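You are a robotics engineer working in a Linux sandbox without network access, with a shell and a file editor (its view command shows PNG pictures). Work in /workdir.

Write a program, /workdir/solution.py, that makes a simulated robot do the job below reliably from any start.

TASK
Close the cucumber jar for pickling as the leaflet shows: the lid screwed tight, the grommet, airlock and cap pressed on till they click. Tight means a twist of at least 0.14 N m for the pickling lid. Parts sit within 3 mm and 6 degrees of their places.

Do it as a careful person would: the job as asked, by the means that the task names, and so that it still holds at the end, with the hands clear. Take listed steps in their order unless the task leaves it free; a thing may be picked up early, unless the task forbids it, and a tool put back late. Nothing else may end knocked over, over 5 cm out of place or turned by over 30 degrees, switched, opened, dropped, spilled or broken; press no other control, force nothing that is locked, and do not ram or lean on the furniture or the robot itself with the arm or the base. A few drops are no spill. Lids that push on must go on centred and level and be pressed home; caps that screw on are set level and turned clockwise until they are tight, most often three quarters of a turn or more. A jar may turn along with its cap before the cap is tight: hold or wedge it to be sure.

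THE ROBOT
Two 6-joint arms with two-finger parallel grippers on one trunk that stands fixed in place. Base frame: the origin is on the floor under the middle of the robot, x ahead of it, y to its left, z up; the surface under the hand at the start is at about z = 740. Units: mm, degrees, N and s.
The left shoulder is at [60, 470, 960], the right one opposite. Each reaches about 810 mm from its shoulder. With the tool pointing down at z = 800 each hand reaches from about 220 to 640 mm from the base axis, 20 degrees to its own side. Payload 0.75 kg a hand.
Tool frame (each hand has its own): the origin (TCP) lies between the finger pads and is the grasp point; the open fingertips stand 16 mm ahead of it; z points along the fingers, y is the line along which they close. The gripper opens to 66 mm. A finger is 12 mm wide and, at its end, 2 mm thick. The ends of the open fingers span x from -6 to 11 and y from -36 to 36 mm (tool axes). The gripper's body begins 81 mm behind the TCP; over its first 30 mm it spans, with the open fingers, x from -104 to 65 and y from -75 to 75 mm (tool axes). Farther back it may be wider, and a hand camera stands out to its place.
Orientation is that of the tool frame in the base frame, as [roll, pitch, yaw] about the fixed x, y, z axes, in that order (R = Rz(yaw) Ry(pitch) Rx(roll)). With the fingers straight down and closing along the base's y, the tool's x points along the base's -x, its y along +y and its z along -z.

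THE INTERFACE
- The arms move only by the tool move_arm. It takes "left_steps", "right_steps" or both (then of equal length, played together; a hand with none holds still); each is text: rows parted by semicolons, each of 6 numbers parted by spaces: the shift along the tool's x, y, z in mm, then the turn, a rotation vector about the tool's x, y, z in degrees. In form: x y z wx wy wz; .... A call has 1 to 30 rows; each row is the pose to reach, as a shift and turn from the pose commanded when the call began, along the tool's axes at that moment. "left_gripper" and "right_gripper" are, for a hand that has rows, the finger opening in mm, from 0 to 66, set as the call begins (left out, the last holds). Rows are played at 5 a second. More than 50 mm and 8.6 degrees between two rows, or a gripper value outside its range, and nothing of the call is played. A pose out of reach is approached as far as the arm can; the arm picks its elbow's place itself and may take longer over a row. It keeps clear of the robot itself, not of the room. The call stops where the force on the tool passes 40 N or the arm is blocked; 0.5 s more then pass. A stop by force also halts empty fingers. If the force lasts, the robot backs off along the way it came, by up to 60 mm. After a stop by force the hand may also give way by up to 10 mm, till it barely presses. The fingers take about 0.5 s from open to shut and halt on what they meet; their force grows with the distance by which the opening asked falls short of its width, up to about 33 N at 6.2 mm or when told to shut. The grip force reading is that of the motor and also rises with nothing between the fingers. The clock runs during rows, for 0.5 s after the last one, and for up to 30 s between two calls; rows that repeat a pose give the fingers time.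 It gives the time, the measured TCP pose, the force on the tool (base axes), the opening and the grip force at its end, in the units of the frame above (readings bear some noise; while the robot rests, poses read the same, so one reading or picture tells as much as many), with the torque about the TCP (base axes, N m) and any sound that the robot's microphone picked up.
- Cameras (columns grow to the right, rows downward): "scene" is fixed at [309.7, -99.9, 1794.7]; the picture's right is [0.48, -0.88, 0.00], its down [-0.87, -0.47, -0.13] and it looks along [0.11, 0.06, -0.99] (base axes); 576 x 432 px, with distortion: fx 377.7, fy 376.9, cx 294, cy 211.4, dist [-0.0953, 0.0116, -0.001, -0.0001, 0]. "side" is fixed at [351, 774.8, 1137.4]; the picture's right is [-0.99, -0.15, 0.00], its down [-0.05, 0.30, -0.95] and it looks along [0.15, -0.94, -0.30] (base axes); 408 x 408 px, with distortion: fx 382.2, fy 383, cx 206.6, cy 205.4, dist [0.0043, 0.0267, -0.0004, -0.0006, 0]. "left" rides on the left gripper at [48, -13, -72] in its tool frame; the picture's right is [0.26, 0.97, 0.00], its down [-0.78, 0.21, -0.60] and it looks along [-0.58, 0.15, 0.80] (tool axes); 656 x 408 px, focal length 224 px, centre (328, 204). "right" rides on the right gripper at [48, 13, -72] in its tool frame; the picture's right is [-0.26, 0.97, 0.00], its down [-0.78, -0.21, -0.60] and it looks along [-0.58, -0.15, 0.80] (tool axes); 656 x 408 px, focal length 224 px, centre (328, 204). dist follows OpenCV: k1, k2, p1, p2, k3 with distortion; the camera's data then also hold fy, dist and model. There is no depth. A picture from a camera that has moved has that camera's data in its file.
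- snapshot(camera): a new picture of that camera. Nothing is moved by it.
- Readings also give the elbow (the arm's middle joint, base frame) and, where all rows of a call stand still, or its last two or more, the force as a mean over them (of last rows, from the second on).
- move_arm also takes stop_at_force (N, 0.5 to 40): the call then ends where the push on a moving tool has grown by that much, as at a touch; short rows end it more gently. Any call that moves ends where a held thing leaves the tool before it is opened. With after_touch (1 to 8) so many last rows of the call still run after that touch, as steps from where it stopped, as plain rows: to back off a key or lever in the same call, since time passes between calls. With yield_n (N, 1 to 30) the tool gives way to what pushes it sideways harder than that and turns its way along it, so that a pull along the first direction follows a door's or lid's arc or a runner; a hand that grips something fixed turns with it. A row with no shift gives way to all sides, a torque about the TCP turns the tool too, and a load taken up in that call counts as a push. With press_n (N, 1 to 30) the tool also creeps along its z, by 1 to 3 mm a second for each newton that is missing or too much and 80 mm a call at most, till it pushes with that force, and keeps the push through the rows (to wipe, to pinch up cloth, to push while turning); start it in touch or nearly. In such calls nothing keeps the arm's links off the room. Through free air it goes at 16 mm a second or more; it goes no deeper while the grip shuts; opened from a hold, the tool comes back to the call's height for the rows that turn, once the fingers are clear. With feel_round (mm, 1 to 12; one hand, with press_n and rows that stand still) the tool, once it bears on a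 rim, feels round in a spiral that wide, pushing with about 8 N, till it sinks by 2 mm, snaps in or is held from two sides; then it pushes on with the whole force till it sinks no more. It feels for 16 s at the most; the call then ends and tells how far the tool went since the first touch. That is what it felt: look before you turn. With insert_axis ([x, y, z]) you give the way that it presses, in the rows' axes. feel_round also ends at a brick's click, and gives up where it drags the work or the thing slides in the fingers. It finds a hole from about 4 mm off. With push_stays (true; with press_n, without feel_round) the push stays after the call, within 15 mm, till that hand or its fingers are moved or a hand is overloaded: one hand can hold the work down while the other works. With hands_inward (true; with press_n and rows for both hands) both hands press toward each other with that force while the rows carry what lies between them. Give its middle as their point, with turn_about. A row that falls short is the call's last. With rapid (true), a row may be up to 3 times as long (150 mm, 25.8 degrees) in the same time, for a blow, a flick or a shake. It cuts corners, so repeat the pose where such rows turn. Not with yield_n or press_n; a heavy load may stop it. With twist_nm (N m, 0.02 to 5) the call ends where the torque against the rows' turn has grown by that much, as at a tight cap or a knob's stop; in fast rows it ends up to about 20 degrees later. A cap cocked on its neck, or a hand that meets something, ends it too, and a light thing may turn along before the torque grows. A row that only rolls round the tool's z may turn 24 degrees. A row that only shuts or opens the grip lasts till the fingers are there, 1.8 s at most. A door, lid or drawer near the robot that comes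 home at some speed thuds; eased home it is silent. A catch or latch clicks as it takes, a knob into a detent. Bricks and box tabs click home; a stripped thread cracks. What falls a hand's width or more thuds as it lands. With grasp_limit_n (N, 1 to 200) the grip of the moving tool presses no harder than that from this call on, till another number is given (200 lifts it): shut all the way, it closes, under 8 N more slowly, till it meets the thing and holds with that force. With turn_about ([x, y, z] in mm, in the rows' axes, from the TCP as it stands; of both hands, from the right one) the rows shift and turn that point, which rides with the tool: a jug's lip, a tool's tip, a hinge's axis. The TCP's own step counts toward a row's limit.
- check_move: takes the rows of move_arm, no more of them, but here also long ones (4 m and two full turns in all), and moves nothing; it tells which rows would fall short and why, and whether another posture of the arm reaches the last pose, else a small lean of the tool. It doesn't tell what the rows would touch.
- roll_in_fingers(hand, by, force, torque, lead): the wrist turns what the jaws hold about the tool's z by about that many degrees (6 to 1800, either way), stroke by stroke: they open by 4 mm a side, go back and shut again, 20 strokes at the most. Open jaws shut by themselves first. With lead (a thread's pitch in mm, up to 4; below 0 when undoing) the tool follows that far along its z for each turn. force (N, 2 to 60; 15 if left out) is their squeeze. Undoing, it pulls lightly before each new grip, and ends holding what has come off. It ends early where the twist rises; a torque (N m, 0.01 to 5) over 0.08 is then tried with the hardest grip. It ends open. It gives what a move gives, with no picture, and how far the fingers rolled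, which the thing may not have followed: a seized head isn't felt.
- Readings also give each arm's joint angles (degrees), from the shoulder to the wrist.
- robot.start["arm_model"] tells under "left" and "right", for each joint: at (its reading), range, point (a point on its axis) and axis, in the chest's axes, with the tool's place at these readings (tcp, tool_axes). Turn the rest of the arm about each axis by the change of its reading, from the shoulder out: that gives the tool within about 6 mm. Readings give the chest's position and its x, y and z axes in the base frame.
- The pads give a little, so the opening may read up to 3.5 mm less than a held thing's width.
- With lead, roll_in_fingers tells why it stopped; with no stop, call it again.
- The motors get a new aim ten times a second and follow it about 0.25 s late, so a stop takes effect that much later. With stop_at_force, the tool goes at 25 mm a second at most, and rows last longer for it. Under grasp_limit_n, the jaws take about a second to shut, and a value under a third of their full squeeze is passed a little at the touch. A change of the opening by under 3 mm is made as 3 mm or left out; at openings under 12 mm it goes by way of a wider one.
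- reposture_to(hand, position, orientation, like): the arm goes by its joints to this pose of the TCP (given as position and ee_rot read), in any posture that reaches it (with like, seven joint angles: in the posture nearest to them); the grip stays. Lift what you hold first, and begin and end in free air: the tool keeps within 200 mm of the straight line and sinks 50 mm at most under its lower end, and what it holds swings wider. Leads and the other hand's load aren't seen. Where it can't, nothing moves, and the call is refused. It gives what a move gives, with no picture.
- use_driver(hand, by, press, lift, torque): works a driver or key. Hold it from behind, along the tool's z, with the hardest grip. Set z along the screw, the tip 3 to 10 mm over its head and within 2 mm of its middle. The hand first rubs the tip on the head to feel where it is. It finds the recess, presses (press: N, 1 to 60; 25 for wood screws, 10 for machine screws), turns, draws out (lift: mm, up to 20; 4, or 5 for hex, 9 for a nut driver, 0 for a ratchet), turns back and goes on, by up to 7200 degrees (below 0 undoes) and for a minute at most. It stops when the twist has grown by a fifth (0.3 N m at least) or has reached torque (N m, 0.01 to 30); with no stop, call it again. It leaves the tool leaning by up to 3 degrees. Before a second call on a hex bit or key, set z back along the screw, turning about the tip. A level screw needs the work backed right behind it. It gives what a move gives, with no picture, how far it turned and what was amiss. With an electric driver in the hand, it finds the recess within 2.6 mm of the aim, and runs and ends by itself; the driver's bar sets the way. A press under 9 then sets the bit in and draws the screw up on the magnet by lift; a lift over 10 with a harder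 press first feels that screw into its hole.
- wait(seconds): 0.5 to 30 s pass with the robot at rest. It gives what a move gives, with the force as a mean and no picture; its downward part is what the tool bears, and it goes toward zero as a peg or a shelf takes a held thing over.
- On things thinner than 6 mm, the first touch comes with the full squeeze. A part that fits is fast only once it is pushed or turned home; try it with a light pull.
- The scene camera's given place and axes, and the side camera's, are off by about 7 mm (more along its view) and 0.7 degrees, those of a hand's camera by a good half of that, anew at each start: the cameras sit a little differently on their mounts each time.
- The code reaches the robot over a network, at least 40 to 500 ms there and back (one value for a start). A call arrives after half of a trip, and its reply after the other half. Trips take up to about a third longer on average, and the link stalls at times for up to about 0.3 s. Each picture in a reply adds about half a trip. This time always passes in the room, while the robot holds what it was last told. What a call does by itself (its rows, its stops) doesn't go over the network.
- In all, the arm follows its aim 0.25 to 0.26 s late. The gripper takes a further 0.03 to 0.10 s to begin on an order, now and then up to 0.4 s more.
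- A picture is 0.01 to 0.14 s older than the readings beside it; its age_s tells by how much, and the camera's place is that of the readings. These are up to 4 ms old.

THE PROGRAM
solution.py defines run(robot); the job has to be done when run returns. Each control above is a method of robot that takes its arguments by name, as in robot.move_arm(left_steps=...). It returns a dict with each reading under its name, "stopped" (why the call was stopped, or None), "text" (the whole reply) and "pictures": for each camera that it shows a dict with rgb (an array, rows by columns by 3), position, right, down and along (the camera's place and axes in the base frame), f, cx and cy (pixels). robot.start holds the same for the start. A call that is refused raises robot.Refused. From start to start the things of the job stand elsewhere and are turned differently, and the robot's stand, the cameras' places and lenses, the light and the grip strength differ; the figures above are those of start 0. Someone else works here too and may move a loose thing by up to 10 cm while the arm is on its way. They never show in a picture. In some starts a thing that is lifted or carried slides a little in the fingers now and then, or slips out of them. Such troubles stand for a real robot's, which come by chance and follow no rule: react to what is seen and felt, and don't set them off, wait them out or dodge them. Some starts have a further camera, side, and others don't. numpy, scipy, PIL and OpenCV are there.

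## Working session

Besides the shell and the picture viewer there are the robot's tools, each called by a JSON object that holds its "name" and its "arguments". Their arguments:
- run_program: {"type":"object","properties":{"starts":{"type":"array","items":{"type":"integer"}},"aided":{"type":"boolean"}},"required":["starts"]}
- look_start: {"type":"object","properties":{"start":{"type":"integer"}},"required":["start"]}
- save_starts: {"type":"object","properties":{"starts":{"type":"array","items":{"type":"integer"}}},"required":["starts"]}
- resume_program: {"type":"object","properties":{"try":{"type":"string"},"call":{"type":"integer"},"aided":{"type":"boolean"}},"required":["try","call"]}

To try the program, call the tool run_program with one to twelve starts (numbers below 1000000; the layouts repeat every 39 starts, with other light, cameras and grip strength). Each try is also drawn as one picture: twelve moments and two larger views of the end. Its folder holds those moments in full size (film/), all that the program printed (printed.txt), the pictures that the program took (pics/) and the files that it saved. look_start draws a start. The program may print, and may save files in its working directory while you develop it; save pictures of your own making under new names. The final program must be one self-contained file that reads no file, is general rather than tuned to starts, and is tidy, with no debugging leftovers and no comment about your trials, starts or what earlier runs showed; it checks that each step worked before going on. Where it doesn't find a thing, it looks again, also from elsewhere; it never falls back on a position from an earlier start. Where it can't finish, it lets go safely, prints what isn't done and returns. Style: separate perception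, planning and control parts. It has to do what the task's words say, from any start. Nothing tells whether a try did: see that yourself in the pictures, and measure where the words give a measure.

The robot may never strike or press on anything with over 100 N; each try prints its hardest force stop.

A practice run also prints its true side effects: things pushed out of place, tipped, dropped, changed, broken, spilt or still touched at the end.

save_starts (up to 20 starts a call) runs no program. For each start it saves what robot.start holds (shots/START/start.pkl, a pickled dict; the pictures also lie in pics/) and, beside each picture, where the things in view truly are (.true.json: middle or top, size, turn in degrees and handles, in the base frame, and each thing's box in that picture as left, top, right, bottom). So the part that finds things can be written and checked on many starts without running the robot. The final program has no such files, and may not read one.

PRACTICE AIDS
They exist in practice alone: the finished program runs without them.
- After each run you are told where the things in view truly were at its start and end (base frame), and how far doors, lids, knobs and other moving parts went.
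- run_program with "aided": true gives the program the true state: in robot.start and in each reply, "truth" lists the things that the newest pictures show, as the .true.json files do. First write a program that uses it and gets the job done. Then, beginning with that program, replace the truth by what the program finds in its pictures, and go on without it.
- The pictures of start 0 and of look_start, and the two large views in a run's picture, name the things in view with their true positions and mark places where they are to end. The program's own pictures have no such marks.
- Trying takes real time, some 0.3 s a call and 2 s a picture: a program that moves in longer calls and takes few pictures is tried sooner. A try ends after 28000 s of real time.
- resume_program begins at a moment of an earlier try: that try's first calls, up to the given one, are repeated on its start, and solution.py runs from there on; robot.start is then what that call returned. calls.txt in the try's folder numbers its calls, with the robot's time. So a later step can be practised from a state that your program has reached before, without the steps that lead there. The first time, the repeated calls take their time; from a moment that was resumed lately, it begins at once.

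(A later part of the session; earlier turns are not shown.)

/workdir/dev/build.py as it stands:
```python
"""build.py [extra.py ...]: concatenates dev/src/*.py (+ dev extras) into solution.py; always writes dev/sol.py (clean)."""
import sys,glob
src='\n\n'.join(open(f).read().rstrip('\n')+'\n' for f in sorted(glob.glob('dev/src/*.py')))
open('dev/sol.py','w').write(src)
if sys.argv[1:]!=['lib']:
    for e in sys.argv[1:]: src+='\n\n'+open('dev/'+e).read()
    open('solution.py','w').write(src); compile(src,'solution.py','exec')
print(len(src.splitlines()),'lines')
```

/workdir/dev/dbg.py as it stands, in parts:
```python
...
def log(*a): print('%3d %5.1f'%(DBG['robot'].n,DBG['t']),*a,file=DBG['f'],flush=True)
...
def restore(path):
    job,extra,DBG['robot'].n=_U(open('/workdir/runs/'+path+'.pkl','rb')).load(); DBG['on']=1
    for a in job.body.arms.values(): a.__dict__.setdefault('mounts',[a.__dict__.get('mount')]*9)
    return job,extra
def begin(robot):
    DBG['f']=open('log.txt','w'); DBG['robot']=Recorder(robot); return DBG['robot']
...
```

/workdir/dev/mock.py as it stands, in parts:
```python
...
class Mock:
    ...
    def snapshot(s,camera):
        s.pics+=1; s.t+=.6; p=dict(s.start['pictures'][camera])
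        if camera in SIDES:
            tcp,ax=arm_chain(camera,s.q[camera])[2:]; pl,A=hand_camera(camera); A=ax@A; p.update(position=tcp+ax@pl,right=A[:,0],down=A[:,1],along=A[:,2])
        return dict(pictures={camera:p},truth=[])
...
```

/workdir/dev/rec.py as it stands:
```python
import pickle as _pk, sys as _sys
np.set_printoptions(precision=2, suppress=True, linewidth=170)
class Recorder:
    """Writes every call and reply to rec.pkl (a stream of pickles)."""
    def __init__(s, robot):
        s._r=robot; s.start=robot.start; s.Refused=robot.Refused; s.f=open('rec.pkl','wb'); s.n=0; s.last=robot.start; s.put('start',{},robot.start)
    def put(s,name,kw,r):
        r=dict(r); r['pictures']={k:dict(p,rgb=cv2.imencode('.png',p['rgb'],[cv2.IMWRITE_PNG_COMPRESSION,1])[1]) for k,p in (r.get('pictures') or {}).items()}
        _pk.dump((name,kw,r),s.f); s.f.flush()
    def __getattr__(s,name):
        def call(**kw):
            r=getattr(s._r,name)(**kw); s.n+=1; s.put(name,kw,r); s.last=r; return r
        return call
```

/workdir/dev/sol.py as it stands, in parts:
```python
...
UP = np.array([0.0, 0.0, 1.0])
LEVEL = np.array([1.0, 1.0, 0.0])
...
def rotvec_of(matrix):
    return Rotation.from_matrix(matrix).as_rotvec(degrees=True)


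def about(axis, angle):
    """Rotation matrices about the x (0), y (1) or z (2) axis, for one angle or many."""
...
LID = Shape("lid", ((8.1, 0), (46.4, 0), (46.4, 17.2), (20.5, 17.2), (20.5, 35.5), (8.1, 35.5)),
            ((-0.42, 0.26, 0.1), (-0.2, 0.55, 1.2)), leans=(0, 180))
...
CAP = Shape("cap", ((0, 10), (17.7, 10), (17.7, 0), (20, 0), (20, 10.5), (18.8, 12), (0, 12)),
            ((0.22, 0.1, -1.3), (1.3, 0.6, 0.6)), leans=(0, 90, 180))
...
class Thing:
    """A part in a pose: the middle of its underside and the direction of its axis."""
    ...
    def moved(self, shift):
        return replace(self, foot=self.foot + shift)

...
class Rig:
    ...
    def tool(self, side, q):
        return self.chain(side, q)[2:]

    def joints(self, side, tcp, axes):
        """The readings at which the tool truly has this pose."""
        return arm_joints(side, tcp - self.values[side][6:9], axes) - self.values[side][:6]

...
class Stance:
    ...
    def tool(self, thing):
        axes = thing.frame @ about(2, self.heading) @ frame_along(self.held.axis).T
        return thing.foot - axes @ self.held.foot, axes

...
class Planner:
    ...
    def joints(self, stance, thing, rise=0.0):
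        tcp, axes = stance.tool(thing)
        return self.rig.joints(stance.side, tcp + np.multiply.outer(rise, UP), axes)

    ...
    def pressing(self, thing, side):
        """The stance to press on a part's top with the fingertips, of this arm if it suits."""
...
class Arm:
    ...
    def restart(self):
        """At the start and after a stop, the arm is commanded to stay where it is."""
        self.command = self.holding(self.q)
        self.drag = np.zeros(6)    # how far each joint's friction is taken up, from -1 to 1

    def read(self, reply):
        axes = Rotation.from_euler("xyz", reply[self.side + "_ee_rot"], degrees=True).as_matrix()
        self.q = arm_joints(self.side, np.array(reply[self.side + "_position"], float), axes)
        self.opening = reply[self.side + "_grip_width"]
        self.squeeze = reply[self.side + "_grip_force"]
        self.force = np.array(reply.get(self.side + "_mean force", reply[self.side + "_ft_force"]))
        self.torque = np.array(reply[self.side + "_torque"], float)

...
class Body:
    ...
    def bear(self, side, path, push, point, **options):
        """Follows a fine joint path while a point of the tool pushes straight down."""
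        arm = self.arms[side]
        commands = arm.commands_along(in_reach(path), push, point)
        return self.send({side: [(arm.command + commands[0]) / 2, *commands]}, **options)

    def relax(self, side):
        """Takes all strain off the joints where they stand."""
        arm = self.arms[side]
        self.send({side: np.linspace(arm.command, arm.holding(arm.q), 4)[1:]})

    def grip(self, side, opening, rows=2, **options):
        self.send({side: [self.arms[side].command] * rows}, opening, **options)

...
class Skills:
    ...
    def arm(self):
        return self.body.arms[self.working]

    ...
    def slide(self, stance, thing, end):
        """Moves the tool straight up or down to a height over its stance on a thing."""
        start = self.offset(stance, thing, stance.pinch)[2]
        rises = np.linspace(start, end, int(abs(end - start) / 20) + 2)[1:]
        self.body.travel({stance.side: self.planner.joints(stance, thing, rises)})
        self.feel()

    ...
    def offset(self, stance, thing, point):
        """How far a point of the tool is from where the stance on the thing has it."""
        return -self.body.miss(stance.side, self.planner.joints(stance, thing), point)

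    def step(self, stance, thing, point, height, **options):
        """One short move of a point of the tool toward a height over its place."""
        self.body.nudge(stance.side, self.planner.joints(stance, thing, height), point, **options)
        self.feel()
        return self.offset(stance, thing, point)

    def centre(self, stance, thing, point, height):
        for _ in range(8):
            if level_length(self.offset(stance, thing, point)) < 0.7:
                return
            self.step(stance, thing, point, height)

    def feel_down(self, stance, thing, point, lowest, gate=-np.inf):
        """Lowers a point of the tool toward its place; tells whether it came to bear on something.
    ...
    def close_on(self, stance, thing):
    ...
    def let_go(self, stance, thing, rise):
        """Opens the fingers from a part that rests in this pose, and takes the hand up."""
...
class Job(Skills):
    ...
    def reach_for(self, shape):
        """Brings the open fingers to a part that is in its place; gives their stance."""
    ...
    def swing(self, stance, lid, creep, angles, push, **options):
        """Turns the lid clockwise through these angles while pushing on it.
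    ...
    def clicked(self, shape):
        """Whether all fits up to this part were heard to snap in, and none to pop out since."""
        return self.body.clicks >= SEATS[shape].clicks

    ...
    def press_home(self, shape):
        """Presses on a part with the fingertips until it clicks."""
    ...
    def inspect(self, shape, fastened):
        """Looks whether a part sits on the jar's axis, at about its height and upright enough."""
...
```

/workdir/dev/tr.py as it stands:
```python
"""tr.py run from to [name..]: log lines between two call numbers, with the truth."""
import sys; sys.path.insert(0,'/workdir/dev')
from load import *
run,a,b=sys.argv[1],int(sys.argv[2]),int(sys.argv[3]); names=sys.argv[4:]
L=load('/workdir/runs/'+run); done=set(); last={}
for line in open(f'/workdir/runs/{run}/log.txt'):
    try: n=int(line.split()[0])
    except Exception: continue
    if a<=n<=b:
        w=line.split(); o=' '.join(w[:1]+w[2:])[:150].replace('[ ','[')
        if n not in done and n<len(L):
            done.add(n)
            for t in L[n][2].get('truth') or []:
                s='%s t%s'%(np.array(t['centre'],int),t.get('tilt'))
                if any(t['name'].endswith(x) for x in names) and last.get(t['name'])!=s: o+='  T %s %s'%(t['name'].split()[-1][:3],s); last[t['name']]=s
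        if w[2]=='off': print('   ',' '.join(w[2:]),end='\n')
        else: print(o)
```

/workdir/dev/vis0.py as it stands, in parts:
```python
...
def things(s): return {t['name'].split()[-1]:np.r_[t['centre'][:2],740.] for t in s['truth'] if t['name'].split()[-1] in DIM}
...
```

```bash
cd /workdir && ls runs/042_start74 runs/040_start74 | head -40; python3 dev/tr.py 042_start74 0 90 lid grommet airlock cap | grep " T " | cut -c1-220 | head -40; cat dev/dbg.py | head -80
```

```text
runs/040_start74:
calls.txt
ck_airlock.pkl
ck_cap.pkl
ck_float.pkl
ck_grommet.pkl
ck_lid.pkl
ck_press.pkl
ck_weight.pkl
film
film.png
log.txt
p019.png
p022.png
p025.png
p029.png
p039.png
p042.png
p046.png
p048.png
p051.png
p068.png
p072.png
p075.png
p079.png
p081.png
p083.png
p085.png
p088.png
p096.png
p101.png
p103.png
p105.png
p108.png
p111.png
p115.png
p117.png
p120.png
p139.png
p141.png
0 INSPECT  T lid [ 471 -116  909] t0  T gro [ 470 -116  928] t0  T air [ 470 -116  962] t0  T cap [ 470 -116 1007] t0
6 mv r 4 p [467.2 -107.4 1025.3] F [1.6 1.4 0.3] tz 0.04 g 39.3 9.5  T air [ 470 -116  963] t0
7 mv r 2 p [468. -106.6 1027.2] F [4.5 4.2 0.6] tz 0.0 g 39.3 10.1  T gro [ 471 -116  930] t0  T air [ 471 -116  964] t0  T cap [ 471 -116 1009] t0
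8 mv r 2 p [467.8 -106.9 1028.1] F [5.6 5.3 2.1] tz -0.04 g 39.3 9.8  T gro [ 471 -116  931] t0  T air [ 471 -116  965] t0  T cap [ 471 -116 1010] t0
9 mv r 2 p [467.2 -107.2 1026.4] F [5.1 5.3 0.9] tz -0.03 g 39.3 9.2  T gro [ 470 -116  929] t0  T air [ 470 -116  964] t0  T cap [ 470 -116 1008] t0
10 mv r 2 p [466.9 -107.4 1026.4] F [5.1 3.8 0.6] tz 0.03 g 39.3 8.7  T gro [ 470 -117  929] t0  T air [ 470 -117  964] t0  T cap [ 470 -117 1008] t0
11 mv r 2 p [467. -107.4 1026.3] F [5.2 3.7 3.6] tz -0.03 g 39.3 9.4  T gro [ 470 -116  929] t0  T air [ 470 -116  964] t0  T cap [ 470 -116 1008] t0
12 mv r 2 p [466.9 -107.5 1026.3] F [3.9 5.4 3.6] tz -0.05 g 39.3 9.0  T cap [ 470 -117 1008] t0
13 mv r 2 p [466.8 -107.5 1026.3] F [4.6 3. 2.8] tz -0.05 g 39.3 9.0  T gro [ 470 -117  929] t0  T air [ 470 -117  964] t0
14 mv r 2 p [466.8 -107.5 1026.3] F [3.9 3.6 4.5] tz 0.02 g 39.3 9.3  T gro [ 470 -116  929] t0  T air [ 470 -116  964] t0  T cap [ 470 -116 1008] t0
15 mv r 2 p [466.9 -107.6 1026.3] F [4.1 4.3 5.7] tz 0.02 g 39.3 9.2  T gro [ 471 -116  929] t0  T cap [ 470 -117 1008] t1
16 mv r 3 p [467.1 -107.4 1026.6] F [2.1 2.9 1.1] tz 0.01 g 39.3 9.4  T gro [ 471 -116  929] t1  T air [ 471 -116  964] t1  T cap [ 470 -116 1008] t1
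17 mv r 2 p [466.8 -107.2 1026.5] F [1.3 1.2 0.3] tz 0.01 g 52.1 0.1  T gro [ 471 -116  929] t0  T air [ 471 -116  964] t0  T cap [ 471 -116 1008] t0
29 mv r 2 p [471.5 -103.6 1035. ] F [4.4 4.5 5.9] tz 0.03 g 6.9 0.1  T air [ 471 -116  963] t0  T cap [ 471 -117 1008] t0
30 mv r 2 p [470.9 -104.4 1034.6] F [-0.7 0. 5.5] tz -0.03 g 6.9 0.0  T gro [ 471 -116  929] t1  T air [ 471 -117  963] t1  T cap [ 470 -117 1008] t1
31 mv r 2 p [471.4 -103.8 1034.7] F [2.9 2. 8.8] tz 0.0 g 6.9 0.1  T gro [ 471 -116  929] t0  T air [ 471 -116  963] t0  T cap [ 471 -117 1008] t0
32 mv r 4 p [471.2 -103.8 1034.5] F [1.5 1.2 13. ] tz 0.01 g 6.9 0.0  T cap [ 471 -117 1007] t0
33 mv r 4 p [471. -104.7 1034.2] F [2.7 2.4 15.7] tz 0.04 g 6.9 0.1  T gro [ 471 -116  929] t1  T air [ 471 -117  963] t1  T cap [ 470 -118 1007] t1
34 mv r 4 p [471. -103.8 1033.1] F [-1.1 -2.1 15.1] tz 0.02 g 6.9 0.0  T gro [ 471 -116  928] t0  T air [ 471 -116  962] t1  T cap [ 470 -117 1007] t1
35 mv r 4 p [471.5 -103.3 1033. ] F [2. 1.4 21.7] tz 0.05 g 6.9 0.0  T air [ 471 -116  962] t0  T cap [ 471 -116 1006] t0
41 mv r 3 p [471.1 -103.2 1034. ] F [-1.7 -1.6 0.6] tz -0.02 g 6.9 0.0  T cap [ 471 -116 1007] t0
50 mv r 4 p [467.8 -106.6 1026.7] F [3.1 2.5 0.5] tz -0.04 g 39.3 7.9  T gro [ 470 -116  928] t0  T air [ 470 -116  963] t0  T cap [ 470 -116 1007] t0
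52 mv r 2 p [468.4 -106.3 1030. ] F [5.3 4.8 2. ] tz -0.01 g 39.3 8.2  T gro [ 471 -116  931] t0  T air [ 471 -116  966] t0  T cap [ 471 -116 1010] t0
53 mv r 2 p [467.9 -106.3 1028.9] F [4.4 5.4 1.7] tz -0.06 g 39.3 8.2  T gro [ 470 -116  930] t0  T air [ 470 -116  965] t0  T cap [ 471 -116 1009] t0
54 mv r 2 p [467.8 -106.4 1027.8] F [4.6 3.8 0.7] tz 0.0 g 39.3 8.0  T gro [ 470 -116  929] t0  T air [ 470 -116  964] t0  T cap [ 471 -116 1008] t0
55 mv r 2 p [467.4 -106.8 1027.8] F [3. 4.6 2.9] tz 0.03 g 39.3 8.1  T cap [ 470 -116 1008] t0
57 mv r 3 p [467.5 -107.2 1027.8] F [1.4 1.2 0. ] tz -0.01 g 39.3 8.4  T gro [ 471 -116  929] t0  T air [ 471 -116  964] t0  T cap [ 471 -116 1008] t0
71 mv r 2 p [472.7 -102.9 1035.1] F [5. 4.8 3.3] tz 0.06 g 5.0 0.1  T gro [ 471 -116  929] t1  T air [ 471 -116  964] t1  T cap [ 472 -116 1008] t1
72 mv r 2 p [470.8 -103.8 1035.1] F [3.1 2.6 4.4] tz 0.07 g 5.0 0.0  T air [ 471 -117  964] t1  T cap [ 470 -117 1008] t1
73 mv r 2 p [470.8 -103.6 1035.2] F [2.1 1.6 3.7] tz 0.08 g 5.0 0.0  T air [ 470 -117  964] t1
74 mv r 2 p [471.4 -102.8 1035. ] F [3.9 3.1 7.5] tz -0.06 g 5.0 0.1  T gro [ 471 -116  929] t0  T air [ 471 -116  963] t0  T cap [ 471 -116 1008] t0
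75 mv r 4 p [471.2 -103. 1034.7] F [3. 2.6 13.6] tz 0.02 g 5.0 0.0  T cap [ 470 -116 1007] t0
76 mv r 4 p [470.9 -103.4 1034.3] F [1.9 1.7 14.9] tz 0.03 g 5.0 0.0  T gro [ 471 -116  929] t1  T air [ 470 -116  963] t1  T cap [ 470 -117 1007] t1
77 mv r 4 p [470.7 -103.1 1033.2] F [-0.8 -1.8 15.5] tz 0.03 g 5.0 0.0  T gro [ 470 -116  928] t0  T air [ 470 -116  962] t0  T cap [ 470 -116 1006] t0
79 mv r 4 p [470.4 -103.3 1033.1] F [-1.3 -2.5 18.6] tz 0.03 g 5.0 0.1  T gro [ 470 -116  928] t1  T air [ 470 -116  962] t1  T cap [ 470 -117 1007] t1
80 mv r 4 p [471.1 -102.9 1032.9] F [2.8 1.4 26.9] tz 0.05 g 5.0 0.1  T gro [ 470 -116  928] t0  T air [ 470 -116  962] t0  T cap [ 470 -116 1006] t0
86 mv r 3 p [471.5 -103. 1066.8] F [-4.7 -4.6 -4.2] tz 0.05 g 5.0 0.1  T cap [ 470 -116 1007] t0
import os as _os, time as _time, traceback as _tb
NAME={'jar':'cucumber jar','press':'pickle press','weight':'pickling weight','lid':'pickling lid','grommet':'grommet','airlock':'airlock','float':'airlock float','cap':'airlock cap','block':'airlock block'}
DBG=dict(t=0,pic=0,ims={},robot=None)
def log(*a): print('%3d %5.1f'%(DBG['robot'].n,DBG['t']),*a,file=DBG['f'],flush=True)
def _wrap(cls,name,after=None,before=None):
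    f=getattr(cls,name)
    def g(*a,**k):
        if before: before(*a,**k)
        r=f(*a,**k)
        if after: after(r,*a,**k)
        return r
    setattr(cls,name,g)
def tilt_of(h): return np.degrees(np.arctan2(-h.axis[0],-h.axis[2]))
def _sent(st,b,commands,opening=None,**k):
    r=DBG['robot'].last; DBG['t']=r['time_s']; side=list(commands)[0]; a=b.arms[side]; p=arm_chain(side,a.q)[2]
    ex={k:str(v)[:90] for k,v in r.items() if k in('heard','stopped') and v is not None}
    log('  mv',side[0],len(commands[side]),'p',p.round(1),'F',a.force.round(1),'tz',a.torque[2],'g',a.opening,a.squeeze,{k:v for k,v in k.items() if not k.endswith(('steps','gripper','_n'))} or '',ex or '')
_wrap(Body,'send',_sent)
_fit=fit_outline
def fit_outline(view,guess,spread,cover=()):
    f=_fit(view,guess,spread,cover)
    if getattr(view,'n',0) and view.pixel_size(guess.middle)<1.0:
        d=f.thing.foot-guess.foot
        if _sys._getframe(2).f_code.co_name!='sight' and not {'identify','agreed_pose'}&set((_sys._getframe(2).f_code.co_name,_sys._getframe(3).f_code.co_name,_sys._getframe(1).f_code.co_name)): log('    fit p%d'%view.n,guess.shape.name,'%.2f/%.2f/%.2f'%(f.support,f.visible,f.colour),'d',d.round(1),'%.1f deg'%angle_between(f.thing.axis,guess.axis),'foot',f.thing.foot.round(1),'' if f.good else 'BAD')
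        im=DBG['ims'].setdefault(view.n,{}); DBG['ims'].pop(view.n-40,0); im[guess.shape.name]=(view.project(outline(f.thing,view.place,4*view.pixel_size(guess.middle))[0]),f.good)
        out=np.clip(255*(view.image/255)**.8,0,255).astype(np.uint8)[:,:,::-1].copy()
        for uv,good in im.values():
            for x,y in np.round(uv).astype(int):
                if 0<=x<out.shape[1] and 0<=y<out.shape[0]: out[y,x]=(255,0,255) if good else (0,0,255)
        cv2.putText(out,str(view.n),(3,14),0,.5,(255,255,0),1); cv2.imwrite('p%03d.png'%view.n,out)
    return f
def _pic(v,b,c):
    if DBG.get('on'): v.n=DBG['robot'].n; cv2.imwrite('p%03d.png'%v.n,np.clip(v.image,0,255).astype(np.uint8)[:,:,::-1])
_wrap(Body,'picture',_pic)
_wrap(Skills,'survey',lambda r,j:(DBG.update(on=1),log('SURVEY',*['%s %s'%(k.name,t.middle[:2].round()) for k,t in j.world.things.items()])))
_wrap(Skills,'pick',None,lambda j,s:log('PICK',s.held.shape.name,s.side,'tilt %.0f head %.0f cost %.1f'%(tilt_of(s.held),s.heading,s.cost),j.world.things[s.held.shape].middle.round(1)))
_wrap(Skills,'grasp',lambda r,j,s,t:log('HELD',(j.load.foot-s.held.foot).round(1),j.load.axis))
_wrap(Skills,'watch_load',lambda r,j,v,**k:j.hold is DBG['h'] or log('SLID',(j.load.foot-DBG['h'].held.foot).round(1),'%.1f deg'%angle_between(j.load.axis,DBG['h'].held.axis)),lambda j,v,**k:DBG.update(h=j.hold))
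for _n in ('sweep','find','find_jar','set_down','centre','put_aside','back_off'): _wrap(Skills,_n,None,lambda *a,_n=_n,**k:log(_n.upper()))
for _n in ('unseat','insert','screw','press_home','inspect','find_on_jar','leave'): _wrap(Job,_n,None,lambda *a,_n=_n,**k:log(_n.upper()))
_wrap(Job,'stray',lambda r,j,s:(log('STRAY %.1f'%r,(j.world.things[s].foot-j.world.things[JAR].foot)[:2].round(1))))
_wrap(Job,'lower',lambda r,*a:log('LOWERED',r))
_wrap(Job,'place',None,lambda j,s:checkpoint(j,s.name))
_wrap(World,'identify',lambda r,w,t,v:log('IDENT',t.shape.name,len(v),r and ('lean %.0f head %.0f'%(angle_between(r.axis,UP),bearing(r.axis)),r.middle.round(1))))
_ap=agreed_pose
def agreed_pose(v,s):
    t=_ap(v,s); log('AGREED',t and (t.foot.round(1),'%.1f deg'%angle_between(t.axis,UP))); return t
def _tr(s,*a): log('TROUBLE',*a)
Trouble.__init__=_tr
def truth(*names):
    T=DBG['robot'].snapshot(camera='scene').get('truth') or []
    log('TRUTH',*['%s %s %s yaw %s tilt %s |'%(n,t['centre'],t['foot_top_z'],t['yaw'],t['tilt']) for n in names for t in T if t['name']==NAME[n]])
class _P(_pk.Pickler):
    def persistent_id(s,o):
        if isinstance(o,Shape): return o.name
        if isinstance(o,Recorder): return 'ROBOT'
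    def reducer_override(s,o):
        if isinstance(o,type) and globals().get(o.__name__) is o and o.__module__==Job.__module__: return eval,('__import__("builtins")._G["%s"]'%o.__name__,)
        if isinstance(o,View): return _pk.copyreg._reconstructor if 0 else __import__('copyreg')._reconstructor,(View,object,None),{**o.__dict__,'image':None if o.image is None else np.zeros(o.image.shape[:2]+(0,),np.uint8),'free':None,'cache':{}}
        return NotImplemented
class _U(_pk.Unpickler):
    def persistent_load(s,n): return DBG['robot'] if n=='ROBOT' else globals()[n.upper()]
__import__('builtins')._G=globals()
def checkpoint(job,tag,extra=None):
    n=DBG['robot'].n; log('CHECKPOINT',tag,'call',n)
    with open('ck_%s.pkl'%tag,'wb') as f: _P(f).dump((job,extra,n))
def restore(path):
    job,extra,DBG['robot'].n=_U(open('/workdir/runs/'+path+'.pkl','rb')).load(); DBG['on']=1
    for a in job.body.arms.values(): a.__dict__.setdefault('mounts',[a.__dict__.get('mount')]*9)
    return job,extra
def begin(robot):
    DBG['f']=open('log.txt','w'); DBG['robot']=Recorder(robot); return DBG['robot']
_wrap(Skills,'step',lambda r,*a,**k:log('    off',r.round(1)))
_wrap(Job,'swing',lambda r,j,*a,**k:log('    swung',r[0].round(0),j.arm.torque[2]))
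_wrap(Planner,'stroke',lambda r,*a:log('STROKE',r[0].side,'tilt %.0f head %.0f cost %.1f'%(tilt_of(r[0].held),r[0].heading,r[0].cost),r[1]))
_run=run
def run(robot):
    try: _run(begin(robot))
    except Exception: log('CRASH',_tb.format_exc()); raise
    log('END rss',__import__('resource').getrusage(0).ru_maxrss//1024,'cpu %.0f'%_time.process_time())
```

```bash
cd /workdir && python3 dev/tr.py 039_start64 305 327 lid grommet airlock | grep " T " | cut -c1-200 | head -20; echo; python3 dev/tr.py 039_start64 403 412 lid grommet airlock cap | cut -c1-220 | grep -v " off " | head -20;  echo; python3 dev/tr.py 040_start74 426 436 lid grommet airlock cap | cut -c1-220 | grep -v " off " | head -20; echo;  python3 dev/tr.py 030_start43 309 318 lid grommet airlock cap | cut -c1-220 | grep -v " off " | head -20
```

```text
305 mv r 4 p [512.8 49.5 997. ] F [2.2 3.1 8.9] tz -0.05 g 32.7 33.3  T lid [517  61 909] t0  T gro [517  61 928] t0  T air [515  59 964] t3
306 mv r 4 p [512.9 49.8 996.6] F [2. 1.4 10.8] tz 0.03 g 32.7 33.1  T air [516  60 963] t3
307 mv r 4 p [512.7 49.7 996.4] F [1.5 1.7 13.9] tz 0.0 g 32.7 33.3  T air [515  60 963] t3
308 mv r 4 p [512.7 49.7 996.2] F [3.4 4.7 18.4] tz -0.03 g 32.7 33.0  T air [516  60 963] t3
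309 mv r 4 p [512.1 49.8 995.6] F [4. 6.8 20.5] tz -0.02 g 32.7 33.4 {'heard': 'snap'}  T air [515  60 963] t3
310 mv r 3 p [512.5 49.7 997.1] F [-1.7 -1.5 -1.9] tz 0.06 g 32.7 33.2 {'heard': 'pop'}  T gro [517  61 929] t3  T air [515  60 964] t3
311 mv r 2 p [513.8 48.9 998.2] F [0.5 -0.1 -0.1] tz -0.02 g 48.7 0.0  T gro [517  61 929] t0  T air [517  61 964] t0
324 mv l 2 p [523.2 66.2 1019.4] F [4.6 -4.3 6.3] tz 0.0 g 29.0 0.2  T gro [517  61 929] t1  T air [517  61 963] t1
325 mv l 4 p [522.8 66.5 1018.4] F [0.4 -0.1 14.7] tz 0.0 g 29.0 0.1 {'heard': 'snap'}  T gro [517  61 928] t0  T air [517  61 962] t0

403 mv l 2 p [522. 67.4 1024.1] F [3.8 -4. 3.7] tz 0.04 g 6.3 0.0  T lid [517  61 909] t0  T gro [517  61 928] t0  T air [517  61 962] t0  T cap [ 516   61 1008] t0
404 mv l 2 p [522.3 67. 1024. ] F [3.8 -2.5 5.8] tz 0.08 g 6.3 0.0  T cap [ 517   61 1008] t0
405 mv l 2 p [522.5 66.8 1023.8] F [4.1 -3.6 8.5] tz 0.03 g 6.3 0.1  T cap [ 517   60 1008] t0
406 mv l 4 p [523. 66.5 1023.8] F [-3.9 4.2 11. ] tz -0.01 g 6.3 0.0  T cap [ 517   60 1007] t0
407 mv l 4 p [522.6 67. 1022.5] F [1.2 -0.7 17.2] tz -0.05 g 6.3 0.1 {'heard': 'snap, pop'}  T cap [ 517   60 1006] t0
408 mv l 4 p [522.7 67. 1022.5] F [-3.3 3.8 16.8] tz -0.02 g 6.3 0.1  T cap [ 517   61 1006] t0
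409 mv l 4 p [522.6 67.2 1022.5] F [-3.1 2.3 20.6] tz 0.01 g 6.3 0.1 {'heard': 'snap'}
410 mv l 3 p [522.5 66.8 1022.6] F [-2.5 1.8 -0.2] tz -0.01 g 6.3 0.0
411 mv l 3 p [523.1 67.5 1060. ] F [-2.3 2.9 -2.1] tz -0.04 g 6.3 0.1  T cap [ 517   61 1007] t0
411 INSPECT
412 mv l 2 p [523.1 68.7 1060.3] F [-0.9 0.7 -1. ] tz -0.07 g 50.2 0.1

426 mv r 2 p [471.9 -103.9 1034.8] F [2.5 1.2 3.8] tz 0.0 g 4.6 0.1  T lid [ 471 -116  909] t0  T gro [ 471 -116  928] t0  T air [ 471 -116  962] t0  T cap [ 471 -116 1008] t0
427 mv r 2 p [471.3 -103.8 1035.1] F [5. 4.3 8.2] tz -0.05 g 4.6 0.1  T air [ 470 -116  962] t0  T cap [ 470 -116 1008] t0
428 mv r 4 p [471.2 -104.2 1034.7] F [2. 1.8 11.6] tz 0.0 g 4.6 0.0  T air [ 471 -116  962] t0
429 mv r 4 p [471.7 -104.4 1034.5] F [2.8 2.4 16.2] tz 0.0 g 4.6 0.1
430 mv r 4 p [471.6 -104.6 1034.2] F [1.5 0.2 16.9] tz 0.02 g 4.6 0.1  T cap [ 470 -117 1007] t1
431 mv r 4 p [471.6 -104.5 1033.1] F [3.1 2.7 20.6] tz 0.0 g 5.0 0.2 {'heard': 'snap, pop'}  T air [ 470 -116  962] t0  T cap [ 470 -117 1006] t1
432 mv r 4 p [470.6 -105.3 1033.2] F [-1.9 -2.3 18.8] tz -0.05 g 5.0 0.5  T gro [ 470 -116  928] t1  T air [ 470 -117  962] t1  T cap [ 469 -117 1007] t1
433 mv r 4 p [471.7 -104.7 1033.1] F [1.8 2.6 26.8] tz 0.02 g 5.0 0.1  T gro [ 470 -116  928] t0  T air [ 470 -117  962] t0  T cap [ 470 -117 1006] t0
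434 mv r 4 p [471.7 -104.7 1033. ] F [1.8 1.4 28.8] tz 0.01 g 5.0 0.5  T gro [ 470 -117  928] t0
435 mv r 4 p [471.7 -104.7 1032.9] F [-0.8 -1.5 31.6] tz 0.04 g 5.0 0.1
436 mv r 4 p [471.7 -104.7 1032.8] F [1.3 0.8 35. ] tz -0.02 g 5.0 0.1

309 mv r 2 p [351. -91. 1029.5] F [0. -1.4 2.4] tz -0.04 g 39.9 8.4  T lid [352 -90 909] t0  T gro [352 -90 928] t0  T air [352 -90 962] t0  T cap [ 351  -91 1013] t4
310 mv r 2 p [350.8 -91. 1029. ] F [-0.1 -1.4 -0.2] tz -0.03 g 39.9 8.4  T cap [ 351  -91 1012] t6
311 mv r 2 p [350.8 -91. 1028.3] F [0.3 -1.5 1.2] tz -0.03 g 39.9 8.2  T cap [ 351  -91 1012] t7
312 mv r 2 p [350.7 -90.9 1027.4] F [0.1 -2.2 4. ] tz -0.03 g 39.9 8.4  T cap [ 351  -91 1011] t11
313 mv r 2 p [350.1 -90.2 1025.1] F [1.1 -1.3 3.7] tz -0.05 g 39.9 8.3 {'heard': 'pop'}  T gro [352 -90 928] t2  T air [351 -90 963] t2  T cap [ 350  -90 1009] t4
314 mv r 2 p [351.7 -90.5 1024.4] F [0. -3.1 3.9] tz -0.02 g 39.7 7.8 {'heard': 'snap'}  T gro [352 -90 928] t0  T air [352 -90 963] t0  T cap [ 351  -90 1008] t1
315 mv r 2 p [351.6 -90.7 1024.1] F [1.1 -1.6 6.8] tz -0.04 g 39.7 7.7  T cap [ 351  -91 1008] t0
316 mv r 3 p [352.1 -90.8 1024.3] F [-0.1 -0.1 -1.8] tz -0.01 g 39.7 7.7  T cap [ 352  -91 1008] t0
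317 fit p317 cap 1.00/0.72/1.00 d [-0.1 -0.1 0.3] 0.4 deg foot [349.5 -95.7 1004.3]
317 LOWERED True
317 LEAVE
318 mv r 2 p [351.4 -91.8 1024.5] F [-1.6 -2.1 -1.5] tz -0.01 g 51.9 0.0  T cap [ 353  -90 1008] t0
```

```bash
cd /workdir && cat > dev/x74.py <<'EOF'
def run(robot):
    r=begin(robot); job,_=restore('040_start74/ck_cap'); r.n=0
    for a in job.body.arms.values(): a.read(robot.start); a.restart()
    job.working='right'; w=job.world
    w.put(Thing(CAP,w.things[LID].foot*LEVEL+1000.5*UP)); w.stack.append(CAP)
    try:
        job.inspect(CAP,True)
        thing=w.things[CAP]
        s=job.reach_for(CAP); job.close_on(s,thing); thing=thing.moved(job.offset(s,thing,s.pinch))
        tcp,axes=job.tool(); q=job.arm.q; side=job.working
        T=r.snapshot(camera='scene').get('truth'); log('TRUTHRAW',[t for t in T if t['name'] in ('grommet','pickling lid')])
        for push in (3,10):
            for a in (-20,20,0):
                if job.clicked(CAP): break
                log('TWIST',push,a)
                a0=rotvec_of(s.tool(thing)[1]@job.tool()[1].T)[2]
                job.swing(s,thing,np.zeros(3),np.linspace(a0,a,7)[1:],push)
        for push in (0,8):
          for rad in (1.5,3):
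            for a in range(0,360,90):
                if job.clicked(CAP): break
                log('WIGGLE',push,rad,a); job.body.bear(side,[job.rig.joints(side,tcp+about(2,a+45)[:,0]*rad,axes)]*3,push,s.pinch)
        job.centre(s,thing,s.pinch,0)
        job.body.relax(side); job.let_go(s,w.things[CAP],30); log('CLICKS',job.body.clicks)
    except Exception: log('CRASH',_tb.format_exc())
EOF
python3 dev/build.py rec.py dbg.py x74.py | tail -1
```

```text
2523 lines
```

{"name": "resume_program", "arguments": {"try": "040_start74", "call": 439, "aided": true}}

```text
start 74: the program ran to its end; ended at 822 s after 32 calls; force stops 0; side effects: none; picture: runs/044_start74/film.png
truly, at the start (base frame, mm): cucumber jar middle [471.0, -116.0, 822.0], turned -78.0 degrees; pickle press middle [422.0, 215.0, 759.0], turned 91.0 degrees; pickling weight middle [296.0, 240.0, 757.0], turned -95.0 degrees; airlock float middle [374.0, -354.0, 761.0], turned -138.0 degrees; pickling lid middle [506.0, 41.0, 758.0], turned 22.0 degrees; grommet middle [323.0, -89.0, 748.0], turned -22.0 degrees; airlock middle [386.0, -267.0, 757.0], turned 144.0 degrees; airlock cap middle [614.0, -40.0, 746.0], turned 163.0 degrees; airlock block middle [500.0, -250.0, 754.0], turned -90.0 degrees
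truly, at the end (base frame, mm): cucumber jar middle [471.0, -116.0, 823.0], turned -79.0 degrees; pickling weight middle [470.0, -117.0, 883.0], turned -174.0 degrees; airlock float middle [472.0, -116.0, 973.0], turned 173.0 degrees; pickling lid middle [471.0, -116.0, 909.0], turned -74.0 degrees; grommet middle [471.0, -116.0, 929.0], turned -56.0 degrees; airlock middle [471.0, -116.0, 964.0], turned -27.0 degrees; airlock cap middle [471.0, -116.0, 1008.0], turned 148.0 degrees; airlock block middle [500.0, -250.0, 754.0], turned -90.0 degrees; pickling leaflet middle [794.0, -23.0, 873.0], turned -98.0 degrees; pinwheel middle [350.0, 806.0, 755.0], turned 11.0 degrees
```

```bash
cd /workdir && python3 dev/tr.py 044_start74 0 90 lid grommet cap | grep -v "  off " | cut -c1-200 | head -80; grep TRUTHRAW runs/044_start74/log.txt | cut -c1-900
```

```text
0 INSPECT  T lid [ 471 -116  909] t0  T gro [ 470 -116  928] t0  T cap [ 470 -116 1007] t0
1 mv r 2 p [472.9 -103.4 1067.2] F [0.3 0.2 0.9] tz 0.0 g 49.8 0.0
2 fit p2 lid 0.93/0.39/1.00 d [-0.3 -0.2 -0.7] 0.0 deg foot [462. -115.7 893. ]
2 fit p2 cap 1.00/1.00/1.00 d [0.1 0.3 -0.7] 0.4 deg foot [462.1 -115.3 999.8]
3 mv r 2 p [471.9 -103.9 1046.2] F [5.2 6. 1.9] tz -0.05 g 52.8 0.0
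4 mv r 2 p [468.7 -107. 1030.7] F [5.8 4.7 1.6] tz -0.06 g 52.8 0.1
5 mv r 2 p [469.1 -106.7 1025.9] F [6.1 5.2 1.4] tz -0.04 g 52.8 0.0
6 mv r 4 p [468.4 -106.4 1025. ] F [5.2 4.5 1.3] tz -0.04 g 39.3 9.8  T gro [ 471 -116  928] t0  T cap [ 471 -116 1007] t0
7 TRUTHRAW [{'name': 'pickling lid', 'centre': [471.0, -116.0, 909.0], 'size': [93.0, 93.0, 36.0], 'yaw': -74.0, 'tilt': 0, 'foot_top_z': [891.0, 927.
7 TWIST 3 -20
8 mv r 7 p [467.7 -106.7 1023.7] F [-4.2 -3.1 1.9] tz -0.1 g 39.3 9.3  T gro [ 470 -116  928] t0  T cap [ 470 -116 1007] t0
8 swung -20.0 -0.1
8 TWIST 3 20
9 mv r 7 p [468. -105.3 1025.1] F [-3.7 -5. 1.8] tz 0.1 g 39.3 9.3
9 swung 20.0 0.1
9 TWIST 3 0
10 mv r 7 p [469.1 -105.7 1024.4] F [0.8 1.2 8.2] tz -0.08 g 39.3 9.5  T gro [ 471 -117  928] t1  T cap [ 471 -116 1007] t1
10 swung 0.0 -0.08
10 TWIST 10 -20
11 mv r 7 p [468.4 -106.3 1022.5] F [-2.1 -2.1 10.2] tz -0.1 g 39.3 8.8  T gro [ 470 -116  928] t0  T cap [ 470 -116 1006] t0
11 swung -20.0 -0.1
11 TWIST 10 20
12 mv r 7 p [468. -105.6 1022.5] F [-3.4 -3.2 7.6] tz 0.11 g 39.3 9.0
12 swung 20.0 0.11
12 TWIST 10 0
13 mv r 7 p [468.3 -105.9 1021.2] F [1.8 1.1 13. ] tz -0.07 g 39.3 9.3
13 swung 0.0 -0.07
13 WIGGLE 0 1.5 0
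14 mv r 4 p [468.7 -105.5 1023.8] F [0.3 -0.4 0.3] tz -0.02 g 39.3 9.6  T gro [ 471 -116  930] t0  T cap [ 471 -116 1009] t0
14 WIGGLE 0 1.5 90
15 mv r 4 p [468.6 -105.6 1022.6] F [0.4 0.5 0.3] tz 0.04 g 39.3 9.4  T gro [ 471 -116  929] t0  T cap [ 471 -116 1008] t0
15 WIGGLE 0 1.5 180
16 mv r 4 p [468. -106.4 1022.8] F [0.2 0.6 0.1] tz -0.02 g 39.3 9.6  T gro [ 470 -116  929] t0  T cap [ 470 -116 1008] t0
16 WIGGLE 0 1.5 270
17 mv r 4 p [468.5 -106.6 1026. ] F [-0.4 0. -0.5] tz 0.01 g 39.3 9.4  T gro [ 471 -116  932] t0  T cap [ 470 -116 1011] t0
17 WIGGLE 0 3 0
18 mv r 4 p [469.7 -105.8 1028.1] F [-6. -4.4 -2.7] tz 0.0 g 39.3 9.4  T gro [ 472 -115  934] t0  T cap [ 472 -116 1013] t0
18 WIGGLE 0 3 90
19 mv r 4 p [468.5 -105.6 1025.1] F [1.4 1.2 0.7] tz 0.0 g 39.3 9.2  T gro [ 470 -116  931] t0  T cap [ 470 -116 1010] t0
19 WIGGLE 0 3 180
20 mv r 4 p [467.2 -107. 1022.9] F [5.6 4.9 2.7] tz -0.08 g 39.3 9.5  T gro [ 470 -116  929] t1  T cap [ 469 -117 1008] t1
20 WIGGLE 0 3 270
21 mv r 4 p [468.1 -107.6 1026.5] F [-4. -3.8 -3.5] tz -0.04 g 39.3 9.5  T gro [ 471 -116  933] t1  T cap [ 470 -117 1012] t1
21 WIGGLE 8 1.5 0
22 mv r 4 p [469.3 -106.2 1021.9] F [0.6 0.3 10. ] tz -0.02 g 39.3 9.3  T gro [ 471 -116  929] t0  T cap [ 471 -116 1008] t0
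22 WIGGLE 8 1.5 90
23 mv r 4 p [468.7 -106.4 1021.9] F [2.4 0.4 11.7] tz 0.04 g 39.3 9.4  T cap [ 471 -117 1008] t0
23 WIGGLE 8 1.5 180
24 mv r 4 p [466.9 -107.9 1021.8] F [4.2 3. 11.7] tz 0.01 g 39.3 9.5  T gro [ 471 -116  929] t2  T cap [ 469 -118 1007] t2
24 WIGGLE 8 1.5 270
25 mv r 4 p [467.8 -107.3 1021.9] F [-0.8 -1.1 8.8] tz -0.05 g 39.3 8.9  T gro [ 470 -116  929] t1  T cap [ 470 -117 1008] t1
25 WIGGLE 8 3 0
26 mv r 4 p [470.1 -105.4 1021.6] F [-3.3 -2.7 7.9] tz 0.03 g 39.3 9.4  T gro [ 471 -116  929] t1  T cap [ 472 -115 1008] t1
26 WIGGLE 8 3 90
27 mv r 4 p [468.4 -105.9 1021.6] F [2.8 2.6 10.9] tz -0.01 g 39.3 9.6  T gro [ 471 -116  929] t0  T cap [ 470 -116 1008] t0
27 WIGGLE 8 3 180
28 mv r 4 p [466.4 -107.7 1021.4] F [3.7 3.4 11.9] tz -0.02 g 39.3 9.9  T gro [ 470 -116  929] t2  T cap [ 468 -118 1007] t2
28 WIGGLE 8 3 270
29 mv r 4 p [468.7 -106.3 1021.4] F [1.7 2.1 10.6] tz -0.03 g 39.3 9.7  T gro [ 471 -116  929] t0  T cap [ 471 -116 1008] t0
29 CENTRE
30 mv r 3 p [468.8 -106.2 1021.9] F [2.1 2.5 1.2] tz 0.03 g 39.3 9.6
31 mv r 2 p [469.5 -105.7 1022. ] F [2.2 2.5 1.2] tz 0.03 g 52.1 0.1
32 mv r 3 p [468.1 -107. 1055.4] F [-4.4 -4.6 -3.7] tz 0.05 g 52.1 0.1
32 CLICKS 2
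  7 778.4 TRUTHRAW [{'name': 'pickling lid', 'centre': [471.0, -116.0, 909.0], 'size': [93.0, 93.0, 36.0], 'yaw': -74.0, 'tilt': 0, 'foot_top_z': [891.0, 927.0]}, {'name': 'grommet', 'centre': [471.0, -116.0, 928.0], 'size': [26.0, 26.0, 17.0], 'yaw': -35.0, 'tilt': 0, 'foot_top_z': [919.0, 936.0]}]
```

```bash
cd /workdir && cat > dev/x74.py <<'EOF'
def run(robot):
    r=begin(robot); job,_=restore('040_start74/ck_cap'); r.n=0
    for a in job.body.arms.values(): a.read(robot.start); a.restart()
    job.working='right'; w=job.world
    w.put(Thing(CAP,w.things[LID].foot*LEVEL+1000.5*UP)); w.stack.append(CAP)
    try:
        job.inspect(CAP,True)
        thing=w.things[CAP]
        s=job.reach_for(CAP); job.close_on(s,thing); thing=thing.moved(job.offset(s,thing,s.pinch))
        side=job.working
        for h in (2,4,5,6,6.5): 
            if job.step(s,thing,s.pinch,h,height_weight=1.5)[2]>5.5: break
        job.body.grip(side,None,6)
        job.feel_down(s,thing,s.pinch,0.0,8.0)
        job.body.relax(side); job.let_go(s,w.things[CAP],30)
        job.press_home(CAP); log('CLICKS',job.body.clicks)
        if not job.clicked(CAP):
            s=job.planner.pressing(thing,side); thing=w.things[CAP]
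            job.slide(s,thing,11); job.feel_down(s,thing,s.pinch,-7.,1.); q=job.arm.q
            for push in (40,55,70,0):
                if job.clicked(CAP): break
                log('PUSH',push); job.body.bear(side,[q]*3,push,s.pinch)
            job.body.relax(side); job.slide(s,thing,35); log('CLICKS',job.body.clicks)
    except Exception: log('CRASH',_tb.format_exc())
EOF
python3 dev/build.py rec.py dbg.py x74.py | tail -1
```

```text
2522 lines
```

{"name": "resume_program", "arguments": {"try": "040_start74", "call": 439, "aided": true}}

```text
start 74: the program ran to its end; ended at 857 s after 64 calls; force stops 4, the hardest at 56 N; side effects: none; picture: runs/045_start74/film.png
truly, at the start (base frame, mm): cucumber jar middle [471.0, -116.0, 822.0], turned -78.0 degrees; pickle press middle [422.0, 215.0, 759.0], turned 91.0 degrees; pickling weight middle [296.0, 240.0, 757.0], turned -95.0 degrees; airlock float middle [374.0, -354.0, 761.0], turned -138.0 degrees; pickling lid middle [506.0, 41.0, 758.0], turned 22.0 degrees; grommet middle [323.0, -89.0, 748.0], turned -22.0 degrees; airlock middle [386.0, -267.0, 757.0], turned 144.0 degrees; airlock cap middle [614.0, -40.0, 746.0], turned 163.0 degrees; airlock block middle [500.0, -250.0, 754.0], turned -90.0 degrees
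truly, at the end (base frame, mm): cucumber jar middle [471.0, -116.0, 823.0], turned -79.0 degrees; pickling weight middle [470.0, -117.0, 883.0], turned -174.0 degrees; airlock float middle [471.0, -116.0, 971.0], turned -172.0 degrees; pickling lid middle [471.0, -116.0, 909.0], turned -74.0 degrees; grommet middle [471.0, -116.0, 928.0], turned -35.0 degrees; airlock middle [471.0, -116.0, 962.0], turned -11.0 degrees; airlock cap middle [471.0, -116.0, 1007.0], turned 147.0 degrees; airlock block middle [500.0, -250.0, 754.0], turned -90.0 degrees; pickling leaflet middle [794.0, -23.0, 873.0], turned -98.0 degrees; pinwheel middle [350.0, 806.0, 755.0], turned 11.0 degrees
```

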